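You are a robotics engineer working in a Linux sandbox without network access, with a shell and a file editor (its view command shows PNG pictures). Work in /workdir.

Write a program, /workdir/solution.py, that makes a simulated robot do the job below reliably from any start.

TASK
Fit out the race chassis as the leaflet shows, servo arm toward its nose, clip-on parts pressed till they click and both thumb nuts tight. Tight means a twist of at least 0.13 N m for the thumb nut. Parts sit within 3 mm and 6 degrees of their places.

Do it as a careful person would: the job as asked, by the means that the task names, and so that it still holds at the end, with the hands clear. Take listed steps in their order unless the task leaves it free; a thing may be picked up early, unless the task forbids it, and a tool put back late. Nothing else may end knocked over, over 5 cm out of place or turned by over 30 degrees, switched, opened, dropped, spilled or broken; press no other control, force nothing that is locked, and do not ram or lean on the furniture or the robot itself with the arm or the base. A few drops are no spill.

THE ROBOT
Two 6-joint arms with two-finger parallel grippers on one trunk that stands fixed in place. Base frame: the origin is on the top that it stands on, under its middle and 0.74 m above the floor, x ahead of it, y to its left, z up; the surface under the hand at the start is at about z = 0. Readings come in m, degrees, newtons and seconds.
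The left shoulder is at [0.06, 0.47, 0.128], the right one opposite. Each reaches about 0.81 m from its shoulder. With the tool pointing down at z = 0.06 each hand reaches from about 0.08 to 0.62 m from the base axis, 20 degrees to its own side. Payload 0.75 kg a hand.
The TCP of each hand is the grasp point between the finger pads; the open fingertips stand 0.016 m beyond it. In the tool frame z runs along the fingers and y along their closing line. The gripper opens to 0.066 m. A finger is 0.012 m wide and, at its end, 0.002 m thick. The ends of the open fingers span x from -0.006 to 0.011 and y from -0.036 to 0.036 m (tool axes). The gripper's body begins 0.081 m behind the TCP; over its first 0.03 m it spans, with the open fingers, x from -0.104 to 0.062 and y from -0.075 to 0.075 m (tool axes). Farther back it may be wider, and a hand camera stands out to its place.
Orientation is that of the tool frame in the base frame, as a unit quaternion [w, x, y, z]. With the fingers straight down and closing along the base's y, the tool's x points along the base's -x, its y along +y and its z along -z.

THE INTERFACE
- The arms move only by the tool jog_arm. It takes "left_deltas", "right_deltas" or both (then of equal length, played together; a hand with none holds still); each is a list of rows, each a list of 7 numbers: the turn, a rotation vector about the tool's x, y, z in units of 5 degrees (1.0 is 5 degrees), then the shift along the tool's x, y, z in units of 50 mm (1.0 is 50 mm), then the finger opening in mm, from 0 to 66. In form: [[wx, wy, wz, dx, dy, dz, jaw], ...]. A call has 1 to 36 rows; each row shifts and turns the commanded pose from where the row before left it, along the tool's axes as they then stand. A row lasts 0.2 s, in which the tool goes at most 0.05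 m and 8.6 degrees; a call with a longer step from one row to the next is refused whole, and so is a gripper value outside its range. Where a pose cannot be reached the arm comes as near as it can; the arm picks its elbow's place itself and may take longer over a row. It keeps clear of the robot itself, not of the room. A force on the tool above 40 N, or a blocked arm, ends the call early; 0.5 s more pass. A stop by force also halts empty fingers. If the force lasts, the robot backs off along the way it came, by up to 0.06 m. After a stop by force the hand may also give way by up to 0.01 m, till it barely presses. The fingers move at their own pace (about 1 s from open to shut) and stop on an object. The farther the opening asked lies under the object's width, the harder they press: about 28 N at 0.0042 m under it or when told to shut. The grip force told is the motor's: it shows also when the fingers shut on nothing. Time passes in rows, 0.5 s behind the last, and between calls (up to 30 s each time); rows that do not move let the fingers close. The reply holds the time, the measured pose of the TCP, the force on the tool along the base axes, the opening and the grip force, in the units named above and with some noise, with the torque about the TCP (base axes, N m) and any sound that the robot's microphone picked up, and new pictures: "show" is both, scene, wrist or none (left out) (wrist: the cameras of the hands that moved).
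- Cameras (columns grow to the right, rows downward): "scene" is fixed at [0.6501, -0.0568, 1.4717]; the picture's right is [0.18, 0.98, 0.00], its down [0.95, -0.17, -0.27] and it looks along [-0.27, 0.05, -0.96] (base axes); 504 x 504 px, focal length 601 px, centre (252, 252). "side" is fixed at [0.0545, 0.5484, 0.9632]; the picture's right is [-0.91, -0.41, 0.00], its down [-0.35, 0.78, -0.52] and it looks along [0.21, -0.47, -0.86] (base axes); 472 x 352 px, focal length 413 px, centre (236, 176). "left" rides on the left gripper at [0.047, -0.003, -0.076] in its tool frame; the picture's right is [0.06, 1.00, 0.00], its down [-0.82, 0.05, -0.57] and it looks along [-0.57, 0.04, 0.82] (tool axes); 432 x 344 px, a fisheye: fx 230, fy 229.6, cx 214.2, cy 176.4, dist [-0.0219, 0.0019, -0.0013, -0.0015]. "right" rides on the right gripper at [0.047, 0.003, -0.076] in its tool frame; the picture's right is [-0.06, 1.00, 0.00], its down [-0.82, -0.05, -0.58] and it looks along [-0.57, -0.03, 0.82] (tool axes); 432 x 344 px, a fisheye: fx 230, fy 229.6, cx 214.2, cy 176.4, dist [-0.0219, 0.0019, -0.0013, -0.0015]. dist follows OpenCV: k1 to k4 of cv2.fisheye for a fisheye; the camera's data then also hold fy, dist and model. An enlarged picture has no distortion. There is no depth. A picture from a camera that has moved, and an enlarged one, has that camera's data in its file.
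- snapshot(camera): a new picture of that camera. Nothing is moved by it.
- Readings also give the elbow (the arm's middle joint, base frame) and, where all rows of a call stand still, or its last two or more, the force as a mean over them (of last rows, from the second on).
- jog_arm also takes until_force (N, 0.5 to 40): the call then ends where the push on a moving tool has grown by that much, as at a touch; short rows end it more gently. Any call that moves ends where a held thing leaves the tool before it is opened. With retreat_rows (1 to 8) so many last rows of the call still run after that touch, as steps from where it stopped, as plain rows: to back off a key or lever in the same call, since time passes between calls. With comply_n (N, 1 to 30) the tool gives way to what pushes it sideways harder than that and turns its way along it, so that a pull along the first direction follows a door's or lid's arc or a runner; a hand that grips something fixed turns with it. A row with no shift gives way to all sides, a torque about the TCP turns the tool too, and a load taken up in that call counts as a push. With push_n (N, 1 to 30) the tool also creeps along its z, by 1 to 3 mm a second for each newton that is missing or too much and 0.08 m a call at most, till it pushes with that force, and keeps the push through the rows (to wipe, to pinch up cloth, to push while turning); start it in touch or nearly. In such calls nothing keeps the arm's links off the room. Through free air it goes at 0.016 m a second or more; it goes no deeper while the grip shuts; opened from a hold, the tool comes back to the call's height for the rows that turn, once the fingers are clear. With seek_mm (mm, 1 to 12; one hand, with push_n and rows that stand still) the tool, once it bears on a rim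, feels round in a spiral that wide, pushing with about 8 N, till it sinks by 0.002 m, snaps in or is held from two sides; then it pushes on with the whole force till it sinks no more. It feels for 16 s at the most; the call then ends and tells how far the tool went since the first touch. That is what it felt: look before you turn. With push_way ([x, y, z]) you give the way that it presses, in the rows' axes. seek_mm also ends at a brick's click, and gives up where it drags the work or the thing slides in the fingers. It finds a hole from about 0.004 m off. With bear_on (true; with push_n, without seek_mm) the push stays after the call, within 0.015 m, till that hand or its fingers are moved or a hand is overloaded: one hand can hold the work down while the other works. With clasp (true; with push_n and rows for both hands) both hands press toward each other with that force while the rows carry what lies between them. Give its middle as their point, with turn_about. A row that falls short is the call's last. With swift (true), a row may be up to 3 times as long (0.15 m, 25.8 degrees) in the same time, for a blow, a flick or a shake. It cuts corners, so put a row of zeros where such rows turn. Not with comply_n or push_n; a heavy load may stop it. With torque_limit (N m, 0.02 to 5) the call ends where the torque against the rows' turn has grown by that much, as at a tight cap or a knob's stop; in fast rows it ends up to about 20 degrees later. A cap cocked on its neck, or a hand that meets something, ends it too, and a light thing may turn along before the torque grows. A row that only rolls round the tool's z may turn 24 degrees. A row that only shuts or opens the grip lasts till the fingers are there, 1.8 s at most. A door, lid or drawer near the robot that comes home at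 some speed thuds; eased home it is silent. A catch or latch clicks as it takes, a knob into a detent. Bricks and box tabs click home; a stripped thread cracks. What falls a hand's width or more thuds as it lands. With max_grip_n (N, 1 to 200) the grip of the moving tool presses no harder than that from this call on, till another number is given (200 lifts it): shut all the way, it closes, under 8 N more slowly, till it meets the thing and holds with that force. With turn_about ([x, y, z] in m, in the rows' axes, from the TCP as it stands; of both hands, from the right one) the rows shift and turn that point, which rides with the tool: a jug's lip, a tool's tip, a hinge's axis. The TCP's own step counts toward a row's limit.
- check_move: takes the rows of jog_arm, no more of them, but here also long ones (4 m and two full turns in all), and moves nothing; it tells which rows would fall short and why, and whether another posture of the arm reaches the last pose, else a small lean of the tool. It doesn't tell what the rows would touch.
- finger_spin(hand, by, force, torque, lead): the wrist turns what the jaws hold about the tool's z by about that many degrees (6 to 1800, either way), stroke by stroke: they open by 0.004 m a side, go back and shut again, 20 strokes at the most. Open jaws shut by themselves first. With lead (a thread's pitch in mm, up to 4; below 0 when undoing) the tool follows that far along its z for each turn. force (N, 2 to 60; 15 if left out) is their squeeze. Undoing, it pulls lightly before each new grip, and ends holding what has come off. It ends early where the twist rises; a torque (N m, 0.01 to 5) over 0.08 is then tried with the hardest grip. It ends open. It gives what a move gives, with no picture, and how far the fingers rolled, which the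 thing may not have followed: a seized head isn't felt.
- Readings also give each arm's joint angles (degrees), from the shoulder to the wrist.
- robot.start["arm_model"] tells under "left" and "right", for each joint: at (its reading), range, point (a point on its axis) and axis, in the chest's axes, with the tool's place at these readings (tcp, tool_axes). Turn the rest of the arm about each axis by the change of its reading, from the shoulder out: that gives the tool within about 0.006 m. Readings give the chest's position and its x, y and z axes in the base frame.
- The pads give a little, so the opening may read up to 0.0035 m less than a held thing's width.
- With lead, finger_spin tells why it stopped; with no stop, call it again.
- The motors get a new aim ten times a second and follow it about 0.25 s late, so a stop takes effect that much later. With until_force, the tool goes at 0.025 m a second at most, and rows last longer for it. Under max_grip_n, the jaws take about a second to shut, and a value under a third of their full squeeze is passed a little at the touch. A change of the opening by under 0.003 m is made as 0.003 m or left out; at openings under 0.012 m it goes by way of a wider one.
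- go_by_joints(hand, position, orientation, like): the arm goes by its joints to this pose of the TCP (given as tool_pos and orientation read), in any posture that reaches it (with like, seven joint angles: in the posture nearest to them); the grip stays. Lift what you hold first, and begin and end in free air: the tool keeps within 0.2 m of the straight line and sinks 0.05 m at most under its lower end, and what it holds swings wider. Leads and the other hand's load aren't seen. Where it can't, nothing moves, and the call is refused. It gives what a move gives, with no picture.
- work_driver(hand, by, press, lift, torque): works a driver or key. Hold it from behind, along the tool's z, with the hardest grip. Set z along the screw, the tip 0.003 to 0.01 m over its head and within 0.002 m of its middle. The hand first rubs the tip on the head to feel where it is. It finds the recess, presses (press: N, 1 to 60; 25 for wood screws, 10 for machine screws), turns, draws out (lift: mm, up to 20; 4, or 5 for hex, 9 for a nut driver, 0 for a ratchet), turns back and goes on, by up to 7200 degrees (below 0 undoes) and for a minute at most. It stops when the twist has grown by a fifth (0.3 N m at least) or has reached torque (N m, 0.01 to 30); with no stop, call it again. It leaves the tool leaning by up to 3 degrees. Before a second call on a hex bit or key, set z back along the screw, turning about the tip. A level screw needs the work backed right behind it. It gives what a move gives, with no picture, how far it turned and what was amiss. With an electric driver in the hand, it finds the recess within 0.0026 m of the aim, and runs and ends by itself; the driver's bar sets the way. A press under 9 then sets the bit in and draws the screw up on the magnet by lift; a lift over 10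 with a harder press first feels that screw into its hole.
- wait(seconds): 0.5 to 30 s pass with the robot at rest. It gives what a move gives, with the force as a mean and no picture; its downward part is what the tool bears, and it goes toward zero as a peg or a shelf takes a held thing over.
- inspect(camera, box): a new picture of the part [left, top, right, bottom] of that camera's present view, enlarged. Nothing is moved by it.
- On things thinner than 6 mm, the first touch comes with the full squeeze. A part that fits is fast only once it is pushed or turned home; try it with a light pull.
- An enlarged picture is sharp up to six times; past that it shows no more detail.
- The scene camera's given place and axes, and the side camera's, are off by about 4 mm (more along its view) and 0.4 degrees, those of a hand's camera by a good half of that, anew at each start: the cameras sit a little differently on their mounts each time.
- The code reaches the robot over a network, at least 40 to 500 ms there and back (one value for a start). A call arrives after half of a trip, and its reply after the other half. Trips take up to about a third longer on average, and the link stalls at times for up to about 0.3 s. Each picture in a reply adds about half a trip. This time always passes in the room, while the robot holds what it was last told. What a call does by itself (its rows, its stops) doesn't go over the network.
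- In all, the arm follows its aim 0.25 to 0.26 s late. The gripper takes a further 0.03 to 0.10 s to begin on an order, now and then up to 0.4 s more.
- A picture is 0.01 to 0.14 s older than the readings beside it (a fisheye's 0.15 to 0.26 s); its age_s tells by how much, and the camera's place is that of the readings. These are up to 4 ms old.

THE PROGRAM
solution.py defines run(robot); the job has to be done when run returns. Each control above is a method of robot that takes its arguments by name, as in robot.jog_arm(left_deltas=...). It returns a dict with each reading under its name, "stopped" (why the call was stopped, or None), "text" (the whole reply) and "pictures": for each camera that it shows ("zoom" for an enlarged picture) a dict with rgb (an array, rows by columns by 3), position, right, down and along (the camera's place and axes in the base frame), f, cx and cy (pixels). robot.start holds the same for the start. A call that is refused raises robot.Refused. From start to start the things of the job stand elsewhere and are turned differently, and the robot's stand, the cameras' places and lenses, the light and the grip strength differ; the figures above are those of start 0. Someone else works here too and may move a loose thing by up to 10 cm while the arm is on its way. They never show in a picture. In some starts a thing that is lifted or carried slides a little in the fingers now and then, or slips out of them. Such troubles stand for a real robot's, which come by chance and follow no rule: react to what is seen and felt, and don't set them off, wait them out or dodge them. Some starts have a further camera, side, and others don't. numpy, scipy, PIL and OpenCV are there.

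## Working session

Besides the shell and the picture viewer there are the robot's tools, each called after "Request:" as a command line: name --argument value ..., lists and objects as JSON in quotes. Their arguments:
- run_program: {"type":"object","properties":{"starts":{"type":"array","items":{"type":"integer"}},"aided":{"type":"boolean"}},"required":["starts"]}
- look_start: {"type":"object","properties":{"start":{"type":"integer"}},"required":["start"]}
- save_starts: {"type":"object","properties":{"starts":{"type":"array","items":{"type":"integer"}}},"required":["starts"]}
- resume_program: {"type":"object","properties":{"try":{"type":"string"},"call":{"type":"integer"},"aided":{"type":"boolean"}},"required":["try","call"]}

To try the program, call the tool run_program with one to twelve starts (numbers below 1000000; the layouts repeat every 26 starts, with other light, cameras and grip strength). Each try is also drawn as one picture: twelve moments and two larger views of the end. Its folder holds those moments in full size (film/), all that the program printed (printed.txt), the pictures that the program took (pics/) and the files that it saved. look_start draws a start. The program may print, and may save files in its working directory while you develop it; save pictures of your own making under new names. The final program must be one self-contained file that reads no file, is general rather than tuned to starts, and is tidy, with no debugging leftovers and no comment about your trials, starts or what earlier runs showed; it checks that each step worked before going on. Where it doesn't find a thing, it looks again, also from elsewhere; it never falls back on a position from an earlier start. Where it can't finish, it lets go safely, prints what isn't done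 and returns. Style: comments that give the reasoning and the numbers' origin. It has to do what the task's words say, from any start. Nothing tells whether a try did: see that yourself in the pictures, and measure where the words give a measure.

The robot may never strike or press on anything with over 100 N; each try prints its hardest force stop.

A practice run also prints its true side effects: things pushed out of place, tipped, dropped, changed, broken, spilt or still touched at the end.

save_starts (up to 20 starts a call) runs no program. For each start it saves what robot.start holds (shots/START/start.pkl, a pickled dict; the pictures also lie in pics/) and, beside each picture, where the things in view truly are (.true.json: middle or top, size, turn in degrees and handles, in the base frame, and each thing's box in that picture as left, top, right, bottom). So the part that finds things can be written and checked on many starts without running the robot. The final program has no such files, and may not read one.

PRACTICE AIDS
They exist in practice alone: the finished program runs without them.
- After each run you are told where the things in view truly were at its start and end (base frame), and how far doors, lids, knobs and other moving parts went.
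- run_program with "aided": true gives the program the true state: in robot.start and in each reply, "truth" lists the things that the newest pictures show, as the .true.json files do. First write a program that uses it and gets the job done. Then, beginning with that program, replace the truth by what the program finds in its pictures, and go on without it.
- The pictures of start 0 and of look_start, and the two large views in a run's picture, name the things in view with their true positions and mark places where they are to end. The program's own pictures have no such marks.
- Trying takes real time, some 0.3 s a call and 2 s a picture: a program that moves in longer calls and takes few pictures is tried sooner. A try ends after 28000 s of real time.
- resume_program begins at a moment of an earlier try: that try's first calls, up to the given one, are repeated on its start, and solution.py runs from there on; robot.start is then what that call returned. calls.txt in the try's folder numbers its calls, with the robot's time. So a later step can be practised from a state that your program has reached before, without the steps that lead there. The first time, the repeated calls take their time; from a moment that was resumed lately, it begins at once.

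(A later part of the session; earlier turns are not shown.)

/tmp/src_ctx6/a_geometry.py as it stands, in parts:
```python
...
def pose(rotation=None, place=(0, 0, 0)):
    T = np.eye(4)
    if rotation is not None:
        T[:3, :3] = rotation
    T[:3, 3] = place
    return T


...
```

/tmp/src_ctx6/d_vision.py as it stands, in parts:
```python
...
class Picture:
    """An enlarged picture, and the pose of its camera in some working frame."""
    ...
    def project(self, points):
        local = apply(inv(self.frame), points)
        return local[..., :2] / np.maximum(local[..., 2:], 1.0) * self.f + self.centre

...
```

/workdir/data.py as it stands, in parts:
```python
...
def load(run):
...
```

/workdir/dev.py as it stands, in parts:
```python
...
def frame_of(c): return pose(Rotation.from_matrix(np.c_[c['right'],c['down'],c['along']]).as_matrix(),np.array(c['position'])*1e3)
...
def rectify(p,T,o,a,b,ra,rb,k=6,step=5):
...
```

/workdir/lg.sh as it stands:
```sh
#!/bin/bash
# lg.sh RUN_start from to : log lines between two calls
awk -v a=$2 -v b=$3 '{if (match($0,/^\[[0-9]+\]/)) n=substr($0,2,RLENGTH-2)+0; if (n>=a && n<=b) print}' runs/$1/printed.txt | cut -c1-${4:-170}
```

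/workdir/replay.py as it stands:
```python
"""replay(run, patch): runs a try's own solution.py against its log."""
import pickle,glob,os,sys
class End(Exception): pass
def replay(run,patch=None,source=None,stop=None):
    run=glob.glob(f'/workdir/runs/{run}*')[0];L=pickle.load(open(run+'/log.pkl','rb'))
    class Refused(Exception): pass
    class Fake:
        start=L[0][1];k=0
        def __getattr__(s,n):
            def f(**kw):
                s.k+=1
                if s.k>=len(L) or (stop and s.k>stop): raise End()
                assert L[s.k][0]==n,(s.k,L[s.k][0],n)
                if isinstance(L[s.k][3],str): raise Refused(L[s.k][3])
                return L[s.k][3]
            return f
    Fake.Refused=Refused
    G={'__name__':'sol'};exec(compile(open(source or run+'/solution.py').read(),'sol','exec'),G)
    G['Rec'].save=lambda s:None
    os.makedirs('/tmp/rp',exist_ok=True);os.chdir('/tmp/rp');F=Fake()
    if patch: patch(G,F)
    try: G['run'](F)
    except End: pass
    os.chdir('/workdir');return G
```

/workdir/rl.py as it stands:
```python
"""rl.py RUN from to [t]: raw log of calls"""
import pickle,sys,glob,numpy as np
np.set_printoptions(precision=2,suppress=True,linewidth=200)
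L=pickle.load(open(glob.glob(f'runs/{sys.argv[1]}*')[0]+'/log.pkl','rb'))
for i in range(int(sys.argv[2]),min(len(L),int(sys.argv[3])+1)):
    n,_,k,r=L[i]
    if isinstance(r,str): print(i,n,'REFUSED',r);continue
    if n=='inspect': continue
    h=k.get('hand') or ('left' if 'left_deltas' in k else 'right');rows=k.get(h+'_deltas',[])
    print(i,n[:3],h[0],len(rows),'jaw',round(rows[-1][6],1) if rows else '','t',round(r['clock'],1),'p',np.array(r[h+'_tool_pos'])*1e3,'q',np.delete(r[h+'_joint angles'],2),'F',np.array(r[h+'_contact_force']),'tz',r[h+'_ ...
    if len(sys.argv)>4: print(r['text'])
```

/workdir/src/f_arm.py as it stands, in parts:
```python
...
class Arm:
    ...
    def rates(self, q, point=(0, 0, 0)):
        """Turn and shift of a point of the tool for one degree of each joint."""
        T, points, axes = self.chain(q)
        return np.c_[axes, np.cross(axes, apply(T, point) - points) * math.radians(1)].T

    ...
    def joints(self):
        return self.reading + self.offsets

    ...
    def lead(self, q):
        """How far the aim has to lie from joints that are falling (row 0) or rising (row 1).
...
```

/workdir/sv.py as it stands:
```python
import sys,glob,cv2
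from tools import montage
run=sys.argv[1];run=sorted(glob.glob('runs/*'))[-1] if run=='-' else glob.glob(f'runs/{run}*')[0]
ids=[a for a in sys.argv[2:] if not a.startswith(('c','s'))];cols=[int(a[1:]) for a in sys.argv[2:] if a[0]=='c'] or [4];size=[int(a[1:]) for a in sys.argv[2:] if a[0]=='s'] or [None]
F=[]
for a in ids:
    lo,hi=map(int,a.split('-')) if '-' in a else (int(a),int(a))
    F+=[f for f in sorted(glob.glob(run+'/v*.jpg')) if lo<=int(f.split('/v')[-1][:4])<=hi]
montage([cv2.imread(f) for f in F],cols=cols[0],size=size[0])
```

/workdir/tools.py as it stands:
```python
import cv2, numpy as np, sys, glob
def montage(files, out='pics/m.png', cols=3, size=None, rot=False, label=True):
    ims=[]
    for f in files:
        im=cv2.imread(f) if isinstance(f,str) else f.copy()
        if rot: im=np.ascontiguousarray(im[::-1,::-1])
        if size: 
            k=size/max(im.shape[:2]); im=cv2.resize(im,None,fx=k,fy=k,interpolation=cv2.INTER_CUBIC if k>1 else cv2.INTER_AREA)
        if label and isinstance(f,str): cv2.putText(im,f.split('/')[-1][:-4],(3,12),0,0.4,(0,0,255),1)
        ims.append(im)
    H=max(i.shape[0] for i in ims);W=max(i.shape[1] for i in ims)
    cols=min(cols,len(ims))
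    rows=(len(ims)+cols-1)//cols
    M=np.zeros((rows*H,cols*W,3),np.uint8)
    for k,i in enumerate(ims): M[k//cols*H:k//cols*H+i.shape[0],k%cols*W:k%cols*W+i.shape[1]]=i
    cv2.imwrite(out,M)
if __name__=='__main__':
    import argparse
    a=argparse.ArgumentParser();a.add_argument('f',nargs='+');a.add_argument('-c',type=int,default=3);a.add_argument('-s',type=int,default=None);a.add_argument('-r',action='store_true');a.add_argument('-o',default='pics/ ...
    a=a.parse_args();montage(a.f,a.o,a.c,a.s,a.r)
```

```bash
cd /workdir; ./lg.sh 028_start36 400 990 230 | grep "plan\|stroke\| nut \|trying\|seated\|sits\|grounded\|set down\|identify"
```

```text
[409] seated 0.92 -0.83 0.7
[414] sits 0.81 0.88 -1.22 0.75
[414] plan heat sink right seat 7.73 lean 35.0 pad [ 0.  0. 25.] w 44.0 ground -2.84 tilts 55.02 35.1
[460] sits 0.82 0.22 -0.01 0.85
[460] plan battery right seat 1.9 lean 0.0 pad [ 0.   0.  21.5] w 47.0 ground -2.92 tilts 0.73 0.37
[501] seated 0.54 -1.23 0.85
[506] sits 0.79 0.5 -1.52 0.84
[506] plan brace right seat 0.02 lean 0.0 pad [0.  0.  9.5] w 13.5 ground -2.97 tilts 0.98 0.43
[543] seated 0.91 6.02 0.26
[570] seated 1.35 0.76 0.27
[575] sits 0.83 1.45 -0.05 4.01
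[575] plan nut left seat 3.99 lean 25.0 pad [0. 0. 9.] w 18.6 ground -0.07 tilts 24.45 24.56
[609] seated 0.29 6.24 0.45
[625] nut 0.65 [ 0.09  0.07  4.71  0.53 -0.65  5.88]
[644] stroke 0.03 [ 0.    0.    0.    0.03  0.05  0.01  0.04  0.04  0.02  0.05  0.04  0.04 -0.01  0.03  0.01] 17.4 
[649] nut 0.63 [ 0.08  0.05  0.96  0.48 -0.43  4.64]
[666] stroke 0.05 [ 0.    0.03  0.02  0.01  0.04 -0.01  0.04  0.04  0.02  0.01 -0.03  0.03  0.02  0.02  0.01] 17.7 
[671] nut 0.59 [ 0.08  0.01 -4.13  0.75 -0.79  4.22]
[693] stroke 0.05 [ 0.    0.01 -0.    0.01  0.04  0.01 -0.03 -0.01  0.01 -0.01 -0.01  0.02 -0.   -0.   -0.07] 17.7 
[698] nut 0.58 [ 0.08 -0.   -5.48  0.88 -1.53  3.38]
[717] stroke 0.05 [ 0.    0.   -0.03 -0.03 -0.    0.05 -0.03  0.01 -0.03 -0.02  0.02  0.02  0.05  0.01  0.  ] 17.4 
[722] nut 0.64 [ 0.07  0.09 10.35  0.48 -0.29  2.85]
[738] stroke 0.05 [ 0.   -0.    0.03  0.01  0.01 -0.03 -0.    0.01 -0.   -0.03 -0.   -0.01  0.01  0.01  0.04] 17.7 
[743] nut 0.63 [ 0.09  0.05  6.05  0.35 -0.1   2.1 ]
[761] stroke 0.05 [ 0.   -0.02  0.01  0.01 -0.04 -0.03 -0.03  0.02 -0.02 -0.04 -0.03  0.04 -0.    0.01 -0.02] 17.4 
[766] nut 0.63 [0.08 0.1  8.13 0.55 0.79 1.4 ]
[799] stroke 0.05 [ 0.   -0.02  0.01 -0.02 -0.01 -0.01 -0.02 -0.02 -0.04  0.03  0.02  0.05  0.01  0.09  0.04  0.01] 17.1 
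[804] nut 0.61 [0.06 0.02 0.53 0.39 0.93 0.8 ]
nut: stopped in row 5 (left hand): the held thing left the tool; the commanded pose is now the measured one; trying again
[882] nut 0.63 [ 0.1  -0.08 -3.29  0.24 -1.13  1.61]
nut: stopped in row 5 (left hand): the held thing left the tool; the commanded pose is now the measured one; trying again
[921] nut 0.63 [ 0.08 -0.06 -4.11  0.39 -0.83  1.28]
nut: stopped in row 2 (left hand): the held thing left the tool; the commanded pose is now the measured one; trying again
[953] nut 0.61 [ 0.07 -0.05 -4.18  0.6  -0.37  1.17]
nut: stopped in row 5 (left hand): the held thing left the tool; the commanded pose is now the measured one; trying again
```

```bash
cd /workdir; export OMP_NUM_THREADS=1 OPENBLAS_NUM_THREADS=1; cat > t27.py <<'E'
import sys,io,contextlib,numpy as np
from replay import replay
out=[]
def patch(G,F):
    G['Job'].show=lambda *a,**k:None
    G['Job'].note=lambda *a,**k:None
    old=G['Arm'].learn_lead
    def ll(s,asked):
        su=s.aim-s.reading-s.lead(s.joints);best=su[np.abs(su).argmin(0),range(6)]
        c=s.rates(s.joints)@best
        if np.abs(best).max()>0.9: print(F.k,s.name,'q4',round(s.joints[2],1),'surplus',best,'cart',c,'trim',s.trim[:,2])
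        old(s,asked)
    G['Arm'].learn_lead=ll
try: replay(sys.argv[1],patch)
except ValueError: pass
E
python t27.py 028_start27 & python t27.py 028_start37 > /tmp/o37; wait; grep -v "left the tool" /tmp/o37 | cut -c1-200
```

```text
8 left q4 33.2 surplus [ 0.08  0.57 -1.62 -0.02  0.87 -0.11] cart [-0.13 -0.19 -0.32 -0.09 -0.99  3.03] trim [ 0.05 -0.08]
12 left q4 34.8 surplus [-0.08 -0.9   0.26 -0.08  0.11  0.02] cart [-0.48 -0.25  0.14  0.1   2.57  6.74] trim [-0.28 -0.41]
172 left q4 33.6 surplus [-0.04  0.95  0.21 -0.01 -0.43 -0.26] cart [  0.64   0.34  -0.2    0.35   0.31 -10.85] trim [ 0.19 -0.19]
179 left q4 35.1 surplus [-0.1  -0.02  0.9   0.05 -0.48 -0.22] cart [ 0.32  0.23 -0.09  0.12  1.57 -4.66] trim [ 0.53 -0.16]
184 left q4 35.8 surplus [ 0.07 -1.03  0.16  0.01 -0.06  0.01] cart [-0.8  -0.47 -0.06 -0.31 -1.05  9.75] trim [0.79 0.52]
214 left q4 42.6 surplus [ 0.12 -0.36  1.04  0.02 -0.89 -0.03] cart [-0.2  -0.07 -0.14 -1.25 -0.21 -1.85] trim [-0.01 -0.47]
215 left q4 42.6 surplus [ 0.06 -0.33  1.05 -0.02 -0.75  0.07] cart [-0.01 -0.03  0.01 -0.85  0.61 -2.24] trim [ 0.08 -0.23]
254 left q4 54.8 surplus [-0.11  0.99 -0.1  -0.01  0.1   0.28] cart [ 0.87  0.47  0.39  0.56  1.11 -8.81] trim [-0.08 -0.04]
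287 left q4 29.0 surplus [-0.06  0.88  2.29  0.17 -1.32 -0.37] cart [  1.5    1.07  -0.27  -1.53   2.54 -21.2 ] trim [0.24 0.16]
fan: the arm fell behind; trying again
109 left q4 52.7 surplus [ 0.01 -0.93  0.41 -0.12 -0.33  0.11] cart [ 0.11 -0.83  0.15 -0.11  0.3   5.9 ] trim [0.28 0.11]
156 right q4 29.5 surplus [-0.01 -0.67  1.07 -0.13 -0.83  0.18] cart [ 0.25 -0.39  0.06  0.27 -0.2   1.82] trim [0.35 0.08]
181 left q4 142.1 surplus [ 0.26  0.2   0.   -0.03  0.1   0.96] cart [-0.08  0.06  0.68 -0.08 -0.77 -0.72] trim [0.33 0.26]
226 left q4 75.1 surplus [ 0.06 -1.11  0.02 -0.01  0.14  0.04] cart [-0.69 -0.65 -0.03  0.05 -0.83  9.51] trim [-0.18 -0.29]
341 left q4 74.0 surplus [ 0.03 -0.95 -0.08 -0.03 -0.09  0.02] cart [-0.8  -0.79 -0.02  0.97 -1.28  8.65] trim [-0.31 -0.37]
353 left q4 119.1 surplus [ 0.08 -0.47  0.99 -0.04 -0.49  0.24] cart [ 0.05  0.09  0.25 -3.21 -0.33 -2.95] trim [-0.33 -0.41]
429 left q4 118.7 surplus [ 0.47 -0.24  0.67  0.04  0.04  0.99] cart [ 0.01  0.47  0.51 -2.52 -1.11 -2.81] trim [-0.41 -0.34]
450 right q4 55.4 surplus [ 0.03 -0.96 -0.02  0.05  0.22  0.01] cart [ 0.65 -0.39  0.01 -0.2   0.44  9.18] trim [0.35 0.01]
491 right q4 53.0 surplus [ 0.07 -1.06 -0.13 -0.01  0.04  0.08] cart [ 0.95 -0.67 -0.01  0.04  1.09 10.77] trim [0.4  0.41]
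492 right q4 53.0 surplus [ 0.01  1.13 -0.1   0.09 -0.03  0.01] cart [ -0.77   0.64  -0.    -0.4    0.19 -10.14] trim [0.35 0.39]
526 right q4 35.0 surplus [-0.01 -1.15 -1.21 -0.09  0.85 -0.06] cart [ 1.3  -0.79 -0.07  1.4   1.78 18.39] trim [ 0.01 -0.42]
529 right q4 35.1 surplus [-0.05  1.08 -0.27  0.05  0.3  -0.3 ] cart [-1.    0.56  0.21 -0.3  -1.26 -9.72] trim [ 0.12 -0.07]
598 left q4 56.4 surplus [-0.05  1.14 -0.32 -0.24  0.19 -0.1 ] cart [ 0.96  0.39 -0.07  0.99  0.86 -8.92] trim [-0.83 -0.77]
675 left q4 72.0 surplus [ 0.01  1.05  0.02  0.05  0.12 -0.15] cart [ 1.01  0.63 -0.15 -0.91  1.03 -9.32] trim [-0.75 -0.65]
699 left q4 72.0 surplus [ 0.1  -1.18 -0.08 -0.03 -0.12 -0.17] cart [-1.18 -0.7  -0.27  0.2  -1.9  10.64] trim [-0.68 -0.49]
700 left q4 71.9 surplus [-0.1  -0.97  0.06 -0.05  0.1  -0.02] cart [-0.68 -0.44  0.07  0.97  0.39  8.18] trim [-0.69 -0.52]
701 left q4 72.2 surplus [ 0.05  1.17 -0.26 -0.02  0.07  0.11] cart [ 0.86  0.47  0.05 -0.33 -0.22 -8.84] trim [-0.67 -0.51]
746 left q4 72.6 surplus [-0.02 -1.05  0.06  0.07  0.07 -0.31] cart [-0.84 -0.4  -0.28  0.08 -0.35  8.85] trim [-0.73 -0.68]
1003 left q4 70.7 surplus [-0.07  0.94  0.07 -0.05 -0.15  0.08] cart [ 0.78  0.38  0.14  0.38  0.95 -8.65] trim [-0.24 -0.28]
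1434 left q4 66.7 surplus [-0.06 -1.   -0.25  0.18  0.03 -0.22] cart [-1.14 -0.44 -0.13  0.74 -1.53 10.18] trim [ 0.15 -0.11]
1439 left q4 67.8 surplus [-0.01 -0.92  0.2  -0.06  0.16 -0.  ] cart [-0.46 -0.33 -0.01 -0.1   0.71  7.22] trim [ 0.15 -0.11]
1472 left q4 47.8 surplus [0.01 1.08 0.04 0.01 0.34 0.12] cart [  0.98   1.1   -0.01  -1.62   1.28 -11.06] trim [0.41 0.05]
1492 left q4 22.2 surplus [-0.05 -0.89  1.46 -0.04 -0.87  0.01] cart [-0.21 -0.22  0.06  0.39  0.49  1.53] trim [ 0.56 -0.04]
1520 left q4 32.5 surplus [ 0.1   0.61 -1.25  0.02  0.97 -0.03] cart [ 0.25  0.23 -0.13 -0.83 -0.69  0.34] trim [1.19 0.33]
1612 left q4 29.3 surplus [-0.03  0.48 -0.93 -0.1   0.43 -0.04] cart [ 0.04 -0.09 -0.01  1.04 -0.28  0.02] trim [0.98 0.04]
1613 left q4 29.4 surplus [ 0.1   0.22 -1.24  0.01  0.78  0.22] cart [-0.2  -0.15  0.12 -0.22 -1.31  4.26] trim [ 0.74 -0.05]
1614 left q4 29.2 surplus [-0.02  0.38 -1.    0.09  0.36  0.06] cart [-0.26 -0.1   0.07  0.8  -1.17  1.4 ] trim [ 0.5  -0.14]
nut: it isn't on its stud; trying again
1689 left q4 119.2 surplus [ 0.81 -0.63 -0.   -0.11  0.71  1.1 ] cart [ 0.11  0.07  0.3  -3.96 -1.4   1.71] trim [0.99 0.08]
1699 left q4 83.8 surplus [-0.36 -0.54  0.92  0.02 -0.39  0.01] cart [-0.02 -0.    0.36 -2.51  2.43 -1.33] trim [0.72 0.04]
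1718 right q4 33.8 surplus [-0.04 -1.19  1.64 -0.02 -1.05  0.09] cart [ 0.14 -0.58 -0.15 -1.29 -0.79  2.55] trim [0.24 0.07]
1729 left q4 28.0 surplus [-0.55  0.37  4.3   0.33 -2.3  -1.38] cart [ -0.69   1.91   0.11  -1.37   5.2  -27.99] trim [0.97 0.4 ]
nut: the arm fell behind; trying again
1734 left q4 31.3 surplus [ 0.03 -0.79 -1.62 -0.02  0.31 -0.65] cart [-1.57 -1.4  -0.67 -0.42  0.26 15.23] trim [0.97 0.4 ]
1746 left q4 70.9 surplus [-0.07  0.6  -0.97  0.02  0.   -0.05] cart [-0.23 -0.29  0.03  3.49 -1.95  0.9 ] trim [0.44 0.1 ]
nut: stopped in row 9 (left hand): the force on the tool passed its limit at 40 N (the readings are from after the stop); the commanded pose is now the measured one; trying again
1823 right q4 120.1 surplus [-1.09 -0.26 -0.03  0.25  0.44 -1.38] cart [ 0.19  0.09  0.33 -2.68 -1.54  0.82] trim [0.49 0.18]
1825 right q4 33.2 surplus [-0.08  0.95  2.4   0.04 -1.6   0.05] cart [ -0.39   1.7   -0.12   3.79   0.4  -20.4 ] trim [0.49 0.17]
nut: the arm fell behind; trying again
1880 left q4 31.5 surplus [ 0.07  2.39  1.21 -0.04 -0.97 -0.74] cart [ -0.7    2.4   -0.56   0.42  -0.48 -31.87] trim [ 0.02 -0.12]
nut: the arm fell behind; trying again
1935 left q4 37.1 surplus [-0.11  1.34  0.38  0.06 -0.06  0.08] cart [ -0.64   1.57   0.21  -1.47   0.59 -16.88] trim [0.18 0.18]
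Not done: the nut can't be found; not fitted: nut, wing, clamp
cpu 192 calls 1974
```

```bash
cd /workdir; python rl.py 028_start36 795 870 | cut -c1-170 | awk 'NR<22 || NR>60'; python rl.py 028_start36 1192 1235 | cut -c1-170
```

```text
795 jog l 2 jaw 0.0 t 1517.0 p [270.7  39.8  75.5] q [  64.    28.3   78.9   -0.3   73.5 -161.4] F [ 2.5 -4.3  2.2] tz 0.15 w 17.1 32.8  
796 jog l 2 jaw 0.0 t 1518.1 p [270.7  39.8  75.5] q [  64.    28.3   78.9   -0.3   73.5 -161.7] F [ 3.8 -4.1  1.6] tz 0.12 w 17.1 33.5  
797 jog l 2 jaw 0.0 t 1519.2 p [270.7  39.8  75.5] q [  64.    28.4   78.9   -0.3   73.5 -161.8] F [ 3.3 -4.4  3. ] tz 0.05 w 17.1 33.3  
798 jog l 2 jaw 0.0 t 1520.3 p [270.7  39.8  75.5] q [  64.    28.4   78.9   -0.2   73.5 -161.9] F [ 3.3 -4.8  2.6] tz 0.02 w 17.1 32.8  
799 jog l 2 jaw 0.0 t 1521.4 p [270.7  39.8  75.5] q [  64.    28.4   78.8   -0.2   73.5 -162. ] F [ 3.8 -3.8  1.1] tz 0.04 w 17.1 32.8  
800 jog l 2 jaw 0.0 t 1522.4 p [270.7  39.8  75.5] q [  64.    28.4   78.8   -0.2   73.5 -162. ] F [-1.9  2.3 -4.6] tz -0.02 w 17.1 32.6  
801 jog l 3 jaw 27.0 t 1523.9 p [271.   39.7  75.7] q [  64.    28.4   78.8   -0.3   73.5 -161.9] F [-0.8  3.3 -3.1] tz -0.02 w 27.3 0.1  
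802 jog l 36 jaw 27.0 t 1531.8 p [270.9  38.9  76.8] q [64.  28.3 78.6 -0.2 73.6 17.4] F [-1.4  2.1 -2.3] tz -0.02 w 27.3 0.1  
803 jog l 29 jaw 27.0 t 1538.3 p [270.7  39.3  77. ] q [ 64.   28.3  78.6  -0.2  73.7 157.5] F [-0.3  0.5 -0.8] tz -0.07 w 27.3 0.1  
805 jog l 3 jaw 27.0 t 1540.0 p [267.9  41.5  77.2] q [ 64.2  28.1  78.9  -0.3  74.3 157.5] F [  6.9 -13.7  -1.5] tz 0.03 w 27.3 0.2  
806 jog l 3 jaw 27.0 t 1541.3 p [268.3  42.5  76.6] q [ 64.1  28.   79.2  -0.1  74.  157.4] F [  5.3 -11.4  -1.6] tz 0.01 w 27.3 0.1  
807 jog l 3 jaw 27.0 t 1542.6 p [269.3  40.   77.6] q [ 64.1  28.1  78.8  -0.1  73.9 157.3] F [-5.7 11.  -1.3] tz 0.04 w 27.3 0.1  
808 jog l 3 jaw 27.0 t 1543.8 p [268.4  43.1  77.5] q [ 64.1  27.8  79.3  -0.2  74.1 157.4] F [  7.4 -14.3  -0.4] tz 0.04 w 27.3 0.1  
809 jog l 3 jaw 0.0 t 1545.3 p [268.   43.3  77.6] q [ 64.1  27.8  79.4  -0.2  74.1 157.1] F [ 3.3 -8.3 -2.2] tz 0.04 w 17.4 32.9  
810 jog l 5 jaw 0.0 t 1547.0 p [268.7  43.9  77.7] q [ 64.   27.8  79.4  -0.3  74.2 134.7] F [ 4.4 -9.5 -0.1] tz 0.14 w 17.4 33.5  
811 jog l 2 jaw 0.0 t 1548.1 p [268.7  43.9  77.7] q [ 64.   27.7  79.4  -0.2  74.1 134.2] F [  6.  -12.6   0. ] tz 0.01 w 17.7 33.4  
812 jog l 2 jaw 0.0 t 1549.2 p [268.7  43.9  77.7] q [ 64.   27.7  79.5  -0.2  74.  134. ] F [  5.8 -11.1   0. ] tz 0.0 w 17.7 32.8  
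813 jog l 2 jaw 0.0 t 1550.3 p [268.7  43.9  77.7] q [ 64.   27.7  79.5  -0.2  74.  133.9] F [ 4.7 -9.8  0.8] tz -0.02 w 17.7 33.4  
814 jog l 2 jaw 0.0 t 1551.4 p [268.7  43.9  77.7] q [ 64.   27.6  79.6  -0.2  74.  133.9] F [  5.4 -10.2   0.8] tz -0.03 w 17.7 33.3  
815 jog l 5 jaw 0.0 t 1553.0 p [270.4  45.2  78.1] q [ 63.8  27.6  79.6  -0.4  74.  110.8] F [ 4.1 -6.1  0.9] tz 0.13 w 17.7 32.6  
816 jog l 2 jaw 0.0 t 1554.1 p [270.4  45.2  78.1] q [ 63.8  27.6  79.6  -0.4  74.  110.6] F [ 3.3 -5.6  0.2] tz 0.12 w 17.7 32.7  
856 jog l 2 jaw 0.0 t 1600.0 p [267.1  45.7  80.3] q [ 64.1  27.3  79.7  -0.2  74.6 -13.8] F [ 1.  -2.6 -1.9] tz 0.11 w 17.1 33.1  
857 jog l 2 jaw 0.0 t 1601.1 p [267.1  45.8  80.3] q [ 64.1  27.2  79.7  -0.2  74.6 -13.9] F [ 1.2 -1.9 -2.1] tz 0.07 w 17.1 33.0  
858 jog l 2 jaw 0.0 t 1602.2 p [267.1  45.8  80.3] q [ 64.   27.2  79.7  -0.2  74.6 -14. ] F [ 0.6 -2.2 -1.7] tz 0.06 w 17.1 33.1  
859 jog l 2 jaw 0.0 t 1603.3 p [267.1  45.8  80.3] q [ 64.   27.2  79.7  -0.2  74.5 -14. ] F [ 1.  -1.3 -1.5] tz 0.03 w 17.1 32.6  
860 jog l 5 jaw 0.0 t 1604.9 p [268.7  48.8  80.4] q [ 63.8  27.2  79.8  -0.5  75.1 -37.5] F [0.7 1.9 1.4] tz 0.11 w 15.3 32.7  
861 jog l 2 jaw 0.0 t 1606.0 p [268.8  48.8  80.4] q [ 63.8  27.2  79.8  -0.5  75.  -37.7] F [1.3 2.1 1.1] tz 0.04 w 15.3 32.6  
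862 jog l 2 jaw 0.0 t 1607.1 p [268.8  48.8  80.4] q [ 63.8  27.2  79.8  -0.5  75.  -37.7] F [1.3 2.2 0.4] tz 0.08 w 15.3 32.9  
863 jog l 2 jaw 0.0 t 1608.2 p [268.8  48.8  80.4] q [ 63.8  27.2  79.9  -0.5  75.  -37.8] F [ 0.9  2.5 -0.5] tz 0.03 w 15.3 33.6  
864 jog l 2 jaw 0.0 t 1609.3 p [268.8  48.8  80.4] q [ 63.8  27.1  79.9  -0.5  74.9 -37.8] F [ 0.   3.3 -0.8] tz 0.02 w 15.3 33.0  
865 jog l 5 jaw 0.0 t 1611.3 p [274.7  51.5  80.8] q [ 63.3  27.1  79.8  -1.1  74.9 -61.4] F [-1.3  2.2 -0.4] tz -0.01 w 0.0 24.4  stopped in row 5 (left hand): the held 
866 jog l 2 jaw 0.0 t 1612.4 p [274.6  51.3  81. ] q [ 63.3  27.1  79.7  -1.   74.9 -61.9] F [ 0.2  1.1 -6.2] tz 0.03 w 0.0 24.1  
867 jog l 3 jaw 8.0 t 1613.9 p [274.2  50.1  82.2] q [ 63.4  27.1  79.6  -1.   74.9 -62. ] F [-0.1  0.3 -4.8] tz 0.04 w 8.1 0.0  
868 jog l 7 jaw 8.0 t 1616.0 p [274.6  46.3 124. ] q [ 63.5  24.6  75.5  -0.9  79.8 -62.7] F [ 0.   1.5 -7.2] tz 0.02 w 8.1 0.0  
869 jog l 4 jaw 8.0 t 1617.5 p [273.6  43.9 183.7] q [ 63.7  22.6  67.3  -0.7  88.3 -63.4] F [-0.5  2.3 -7. ] tz 0.06 w 8.1 0.0  
870 go_ l 0 jaw  t 1618.4 p [273.5  43.6 184.8] q [ 63.7  22.5  67.   -0.7  88.4 -64. ] F [ 1.6 -1.4 -1.3] tz 0.02 w 8.1 0.0  
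1192 jog l 5 jaw 0.0 t 2093.4 p [389.2  40.8  81.6] q [52.3 42.5 52.7  0.7 86.  64.2] F [ 2.5 -5.1  8.5] tz 0.06 w 17.7 33.0  
1195 jog l 2 jaw 0.0 t 2095.8 p [389.2  40.7  81.5] q [52.3 42.5 52.7  0.7 86.  64.2] F [ 1.8 -2.6 -0.8] tz 0.0 w 17.4 32.9  
1196 jog l 3 jaw 24.6 t 2097.3 p [389.1  40.6  81.6] q [52.3 42.5 52.7  0.7 86.  63.9] F [ 1.1 -1.4 -0.3] tz 0.02 w 24.6 0.0  
1197 jog l 7 jaw 24.6 t 2099.4 p [388.2  41.1 110.5] q [52.3 42.1 48.   0.9 91.4 63.8] F [-1.6  2.1 -7. ] tz 0.01 w 24.6 0.1  
1198 jog l 4 jaw 24.6 t 2100.9 p [387.1  41.4 169.8] q [ 52.3  44.6  32.    1.  105.1  64.1] F [-13.9  18.4  -7.6] tz -0.02 w 24.6 0.1  
1199 jog l 23 jaw 27.0 t 2106.2 p [389.8  39.8 165.2] q [ 52.6  44.9  32.3  -0.2 104.  157.4] F [  9.7 -12.    5.7] tz 0.01 w 27.6 0.0  
1200 jog l 8 jaw 27.0 t 2108.5 p [388.3  41.7 102.5] q [ 52.6  42.   49.7  -0.2  89.8 157.6] F [ 13.9 -19.    2. ] tz 0.02 w 27.6 0.1  
1202 jog l 3 jaw 27.0 t 2110.2 p [388.   41.3 102.9] q [ 52.6  41.8  50.    0.   89.4 147.6] F [ 13.3 -19.4   2.2] tz 0.02 w 27.6 0.1  
1203 jog l 3 jaw 27.0 t 2111.5 p [387.8  42.4 103.1] q [ 52.6  41.8  50.   -0.1  89.7 137.7] F [-2.4  4.  -5.3] tz 0.05 w 27.6 0.1  
1204 jog l 3 jaw 27.0 t 2112.8 p [388.1  41.6 105.4] q [ 52.6  41.7  49.7   0.   89.9 127.7] F [ 6.6 -9.9  0.5] tz 0.03 w 27.6 0.0  
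1205 jog l 3 jaw 27.0 t 2114.1 p [388.5  41.2 105. ] q [ 52.6  41.7  49.8   0.   89.6 117.7] F [ 5.4 -7.2 -0.6] tz 0.01 w 27.6 0.0  
1206 jog l 3 jaw 27.0 t 2115.3 p [388.2  41.8 105.4] q [ 52.6  41.7  49.8   0.   89.8 107.9] F [ 0.9 -1.3 -3. ] tz 0.02 w 27.6 0.1  
1207 jog l 3 jaw 27.0 t 2116.6 p [388.3  41.8 105.8] q [52.5 41.6 49.8  0.  89.8 97.6] F [ 4.2 -4.7 -1.9] tz 0.06 w 27.6 0.0  
1208 jog l 9 jaw 27.0 t 2119.1 p [388.2  41.8 106.1] q [ 52.5  41.6  49.8   0.   89.8 157.1] F [  9.5 -11.4   1.6] tz -0.03 w 27.6 0.0  
1210 jog l 4 jaw 27.0 t 2121.0 p [389.2  40.8  95.3] q [ 52.5  42.1  50.9  -0.1  88.1 157. ] F [-0.5  0.7  3. ] tz -0.03 w 27.6 0.1  
1211 jog l 6 jaw 27.0 t 2122.9 p [389.8  41.2  82.1] q [ 52.5  42.8  52.2  -0.2  86.5 157.5] F [-1.2  2.2  2.9] tz 0.03 w 27.6 0.1  
1212 jog l 3 jaw 27.0 t 2124.2 p [389.9  40.8  81. ] q [ 52.5  42.7  52.5  -0.2  86.1 157.4] F [ 10.3 -13.1  -0.5] tz 0.03 w 27.6 0.1  
1213 jog l 3 jaw 27.0 t 2125.5 p [389.6  40.2  81.3] q [ 52.6  42.7  52.5  -0.1  86.1 157.2] F [ 6.2 -7.2 -2.2] tz 0.0 w 27.6 0.0  
1214 jog l 3 jaw 0.0 t 2127.0 p [389.6  39.8  82.3] q [ 52.6  42.6  52.4  -0.1  86.1 157. ] F [0.1 0.  0.5] tz 0.03 w 17.7 33.5  
1215 jog l 5 jaw 0.0 t 2128.6 p [389.6  39.8  83. ] q [ 52.6  42.6  52.4  -0.1  86.1 133.6] F [ 7.1 -9.8  0.1] tz 0.02 w 17.7 33.1  
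1216 jog l 5 jaw 0.0 t 2130.5 p [389.4  39.8  83.4] q [ 52.6  42.5  52.5  -0.1  86.1 109.7] F [  9.4 -13.6   0.1] tz 0.03 w 17.7 33.2  
1217 jog l 5 jaw 0.0 t 2132.2 p [389.1  40.1  83.5] q [52.6 42.4 52.5  0.  86.1 85.6] F [  9.2 -12.1   0.1] tz 0.0 w 17.7 32.8  
1218 jog l 5 jaw 0.0 t 2134.0 p [389.   40.1  83.8] q [52.6 42.4 52.6  0.  86.1 61.6] F [ 11.7 -15.3   0.9] tz 0.04 w 17.7 33.3  
1219 jog l 5 jaw 0.0 t 2135.6 p [388.9  40.3  84. ] q [52.6 42.3 52.7  0.  86.1 37.7] F [ 7.1 -8.1 -1.3] tz 0.04 w 17.7 33.0  
1220 jog l 5 jaw 0.0 t 2137.3 p [389.2  40.3  84.6] q [52.6 42.3 52.7  0.  86.1 13.7] F [-0.4  0.5 -3.8] tz 0.03 w 17.7 33.2  
1221 jog l 5 jaw 0.0 t 2139.0 p [389.3  40.4  85. ] q [ 52.6  42.2  52.6   0.   86.2 -10.4] F [-0.9  2.4 -4.5] tz 0.01 w 17.7 32.8  
1222 jog l 5 jaw 0.0 t 2140.7 p [389.5  40.6  85.4] q [ 52.5  42.2  52.6  -0.1  86.2 -34.4] F [ 1.7 -2.1 -2.7] tz 0.01 w 17.7 33.6  
1223 jog l 5 jaw 0.0 t 2142.3 p [389.6  40.6  85.4] q [ 52.5  42.1  52.7  -0.1  86.  -58.2] F [ 12.4 -15.    1.6] tz 0.0 w 17.7 32.9  
1224 jog l 5 jaw 0.0 t 2144.0 p [389.9  40.5  85.7] q [ 52.5  42.1  52.7   0.   86.  -82.8] F [ 5.7 -7.2 -2.3] tz 0.05 w 17.7 33.1  
1225 jog l 5 jaw 0.0 t 2145.7 p [390.   39.8  86.8] q [  52.6   42.    52.6   -0.1   85.9 -106.2] F [  8.7 -11.3   1.8] tz 0.05 w 17.7 32.9  
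1226 jog l 5 jaw 0.0 t 2147.4 p [390.   40.   89.8] q [  52.6   42.    52.1   -0.2   86.5 -130.5] F [-5.1  6.6 -4.8] tz 0.01 w 17.7 32.8  
1227 jog l 5 jaw 0.0 t 2149.1 p [390.1  39.9  90.3] q [  52.6   42.    52.1   -0.2   86.5 -154.4] F [ 2.3 -2.6 -0.2] tz 0.01 w 17.7 32.9  
1228 jog l 2 jaw 0.0 t 2150.2 p [390.6  39.1  90.4] q [  52.6   41.9   52.1   -0.2   86.2 -162.5] F [ 10.1 -13.    2.6] tz -0.01 w 17.7 33.0  
1229 jog l 2 jaw 0.0 t 2151.3 p [390.9  38.7  90.4] q [  52.6   41.9   52.1   -0.2   86.  -162.6] F [ 7.1 -9.9  1.6] tz 0.01 w 17.7 33.0  
1230 jog l 3 jaw 27.0 t 2152.8 p [390.5  39.3  90.7] q [  52.6   41.9   52.1   -0.2   86.3 -162.6] F [-2.4  4.  -2.4] tz -0.01 w 27.6 0.1  
1231 jog l 36 jaw 27.0 t 2160.7 p [390.5  39.7  92.1] q [52.5 41.9 51.9 -0.2 86.6 17. ] F [-1.5  1.  -1.2] tz -0.04 w 27.6 0.1  
1232 jog l 29 jaw 27.0 t 2167.2 p [391.5  38.6  91.2] q [ 52.5  41.8  52.3  -0.2  85.8 157. ] F [ 10.4 -12.8   2.6] tz -0.06 w 27.6 0.0  
1234 jog l 2 jaw 27.0 t 2168.7 p [391.8  38.9  91.1] q [ 52.5  41.8  52.3  -0.3  85.7 156.8] F [ 3.8 -4.7  0.2] tz 0.04 w 27.6 0.1  
1235 jog l 3 jaw 35.6 t 2170.2 p [391.4  39.3  91.7] q [ 52.5  41.8  52.1  -0.3  86.1 156.8] F [-7.8  9.6 -4.4] tz 0.02 w 35.7 0.0  
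```

```bash
cd /workdir; export OMP_NUM_THREADS=1; ls runs/028_start37/film; ./lg.sh 028_start37 140 1680 150 | grep "chassis" | awk '{gsub(/[\[\]]/," "); if ($8*$8+$9*$9>4) print}' | head -20; python rl.py 028_start31 397 404 | cut -c1-230; python rl.py 028_start37 1780 1790 | cut -c1-200; python - <<'E'
import cv2,glob
from tools import montage
F=sorted(glob.glob('runs/028_start37/film/*'))
montage([cv2.imread('start0/pics/000_scene.png'),cv2.imread(F[-1]),cv2.imread(F[-2])],cols=3,size=600)
E
```

```text
00_0s.png
01_88s.png
02_152s.png
03_325s.png
04_719s.png
05_1101s.png
06_1365s.png
07_1865s.png
08_2545s.png
09_3292s.png
10_3653s.png
11_4170s.png
 860  chassis 0.73 227  -0.05 -0.07  0.28  0.78 -2.87  0.15 
 1216  chassis 0.66 249  -0.03  0.04  0.52  2.29 -6.6  -0.05 
397 jog l 3 jaw 45.5 t 903.3 p [156.8   7.8  19.4] q [  59.7   29.5  105.8   67.4   54.3 -121. ] F [-0.1 -4.2  0.4] tz 0.18 w 45.1 0.7  
398 jog l 4 jaw 45.5 t 904.8 p [157.    7.8  19.3] q [  59.6   29.6  105.9   67.5   54.3 -121.4] F [ 1.8 -1.7 12.4] tz -0.06 w 45.4 1.2  
399 jog l 3 jaw 0.0 t 906.5 p [156.3   8.5  19.2] q [  59.6   29.5  106.    67.5   54.4 -121.6] F [ 2.  -0.3 12.5] tz -0.3 w 30.0 28.3  
400 jog l 7 jaw 0.0 t 908.6 p [155.6   8.2  47.4] q [  59.7   26.1  105.1   64.6   56.5 -117.2] F [-0.3 -0.1 -5.6] tz 0.17 w 30.0 28.6  
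402 jog l 8 jaw 0.0 t 912.1 p [155.2   9.2 168.5] q [ 59.8  14.2  96.9  54.5  66.9 -97.7] F [-0.5  1.2 -1.2] tz 0.07 w 0.0 21.6 thud stopped in row 8 (left hand): the held thing left the tool; 
403 jog l 2 jaw 0.0 t 913.2 p [153.1   9.3 169.7] q [ 59.9  14.2  96.9  54.7  67.1 -97.6] F [ 0.4 -0.4 -4.5] tz 0.26 w 0.0 21.6 thud 
404 jog l 3 jaw 8.0 t 915.2 p [152.9   9.7 169.8] q [ 59.9  14.2  96.8  54.6  67.3 -97.7] F [-0.7  0.7 -0.2] tz -0.05 w 8.1 0.1  
1780 jog l 24 jaw 66.0 t 3624.9 p [507.4 583.8 248.8] q [-13.8  15.8  65.3  -1.1  91.4  -2. ] F [-12.2  -4.3  -7.7] tz 0.04 w 65.5 0.0  
1782 jog l 16 jaw 66.0 t 3629.5 p [658.9 667.2 179.2] q [-20.2  45.3  32.5   6.6  78.  -30.2] F [-2.7 -2.9  4.5] tz 0.05 w 65.5 0.0  
1783 jog l 9 jaw 66.0 t 3632.4 p [659.5 668.8 155.7] q [-20.3  46.5  34.3   6.4  76.6 -29.6] F [1.4 0.  5.5] tz 0.19 w 65.1 0.1  stopped in row 9 (left hand): the force on the tool passed i
1784 jog l 2 jaw 66.0 t 3633.6 p [660.7 669.4 169.7] q [-20.3  46.6  31.7   6.3  78.  -29.6] F [-14.1  -5.5  -6.9] tz -0.01 w 65.5 0.0  
1785 jog l 3 jaw 66.0 t 3635.1 p [661.1 669.6 170.5] q [-20.3  46.6  31.6   6.3  78.  -29.6] F [-12.1  -4.   -5.9] tz 0.03 w 65.5 0.0  
1786 jog l 7 jaw 66.0 t 3637.3 p [661.1 670.7 216.4] q [-20.4  42.6  31.7   6.4  76.4 -30.2] F [ 6.2  2.3 -1.6] tz 0.06 w 65.5 0.1  
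1787 go_ l 0 jaw  t 3638.4 p [661.6 671.3 212.5] q [-20.5  42.8  32.1   6.5  76.  -30.2] F [17.7  5.5  6.5] tz -0.03 w 65.5 0.0  
1788 jog l 29 jaw 66.0 t 3645.0 p [400.5  62.9 251.4] q [ 50.6  36.8  30.4  -1.4 105.1  -1.7] F [  9.  -10.9   4. ] tz 0.08 w 65.5 0.1  
1790 jog l 31 jaw 66.0 t 3652.7 p [223.5 449.9 248.6] q [  8.7 -39.2 119.6  -1.4  96.    6.5] F [4.1 1.4 1.6] tz -0.01 w 65.5 0.1  
```

View /workdir/runs/028_start37/film.png

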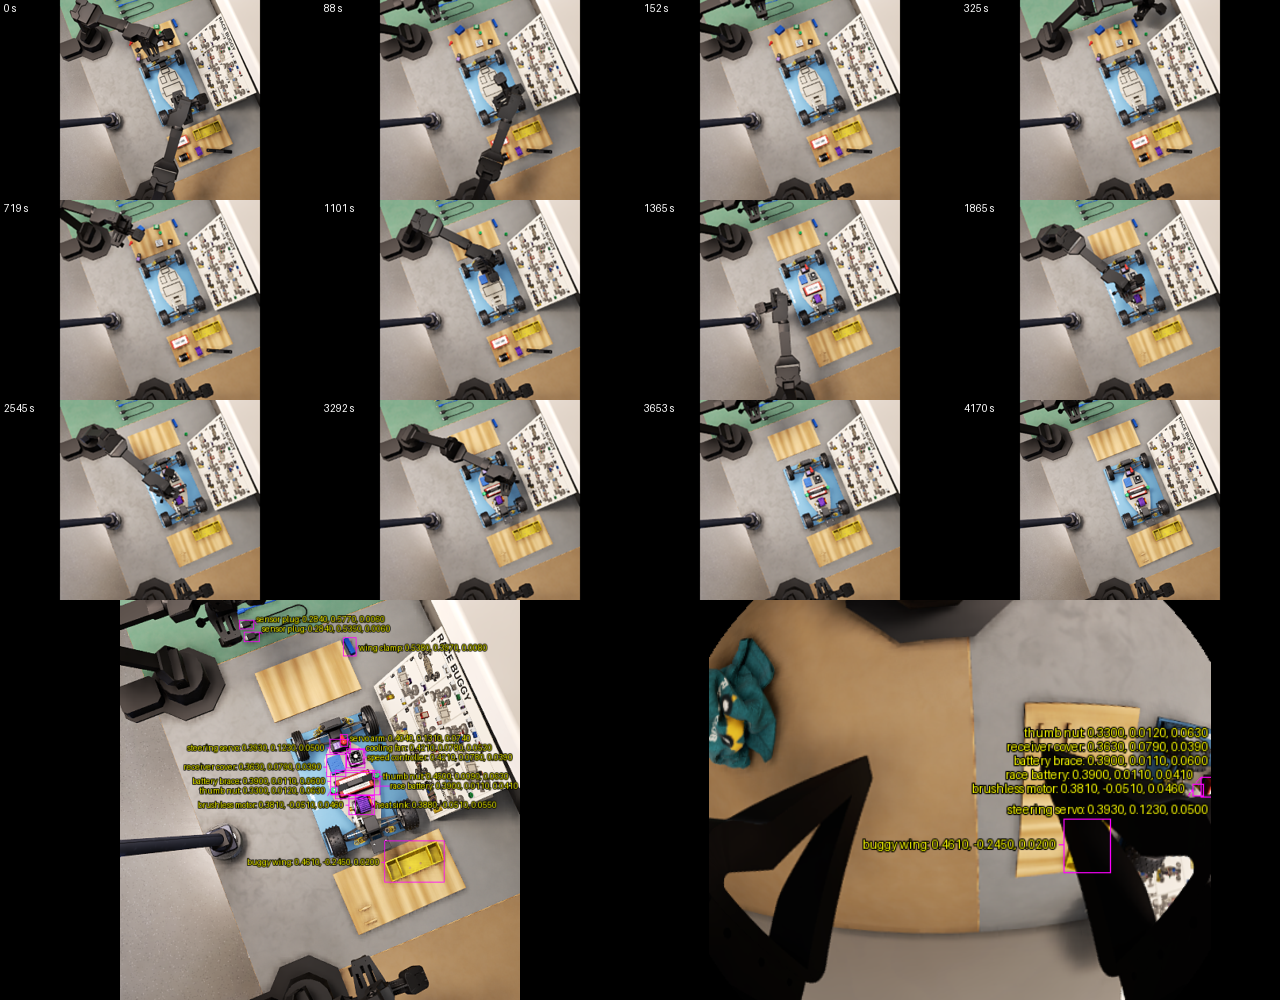

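```bash
cd /workdir; export OMP_NUM_THREADS=1; ls shots | head -30 | tr '\n' ' '; python - <<'E'
from dev import *
ims=[]
for s in (11,1,13,3):
    S=pickle.load(open(f'shots/{s}/start.pkl','rb'));c=S['pictures']['scene']
    p=Picture(c,frame_of(c))
    im=rectify(p,pose(),(0,0,0),-Y,X,(-800,800),(-100,900),k=0.5,step=5000)
    for y in range(-800,801,100):
        for x in range(-100,901,100): cv2.circle(im,(int((-y+800)*.5),int((900-x)*.5)),2,(0,0,255) if x%500==0 and y%500==0 else (0,255,255),-1)
    ims.append(im)
cv2.imwrite('pics/m.png',np.vstack([np.hstack(ims[:2]),np.hstack(ims[2:])]))
E
python sv.py 028_start37 1728 1781 c2 s500 >/dev/null; cp pics/m.png pics/m2.png; python - <<'E'
from dev import *
ims=[]
for s in (11,1,13,3):
    S=pickle.load(open(f'shots/{s}/start.pkl','rb'));c=S['pictures']['scene']
    p=Picture(c,frame_of(c))
    A,B=np.meshgrid(np.arange(800,-800,-2.),np.arange(900,-100,-2.))
    u=p.project(np.stack([B,A,0*A],-1)).astype('f4');im=cv2.remap(p.rgb[...,::-1],u[...,0],u[...,1],cv2.INTER_CUBIC)
    for y in range(-800,801,100):
        for x in range(-100,901,100): cv2.circle(im,(int((-y+800)*.5),int((900-x)*.5)),2,(0,0,255) if x%500==0 and y%500==0 else (0,255,255),-1)
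    ims.append(im)
cv2.imwrite('pics/m.png',np.vstack([np.hstack(ims[:2]),np.hstack(ims[2:])]))
E
```

```text
0 1 10 11 12 13 14 15 16 17 18 19 2 20 21 22 23 24 25 26 27 3 4 5 52 6 7 8 9 
```

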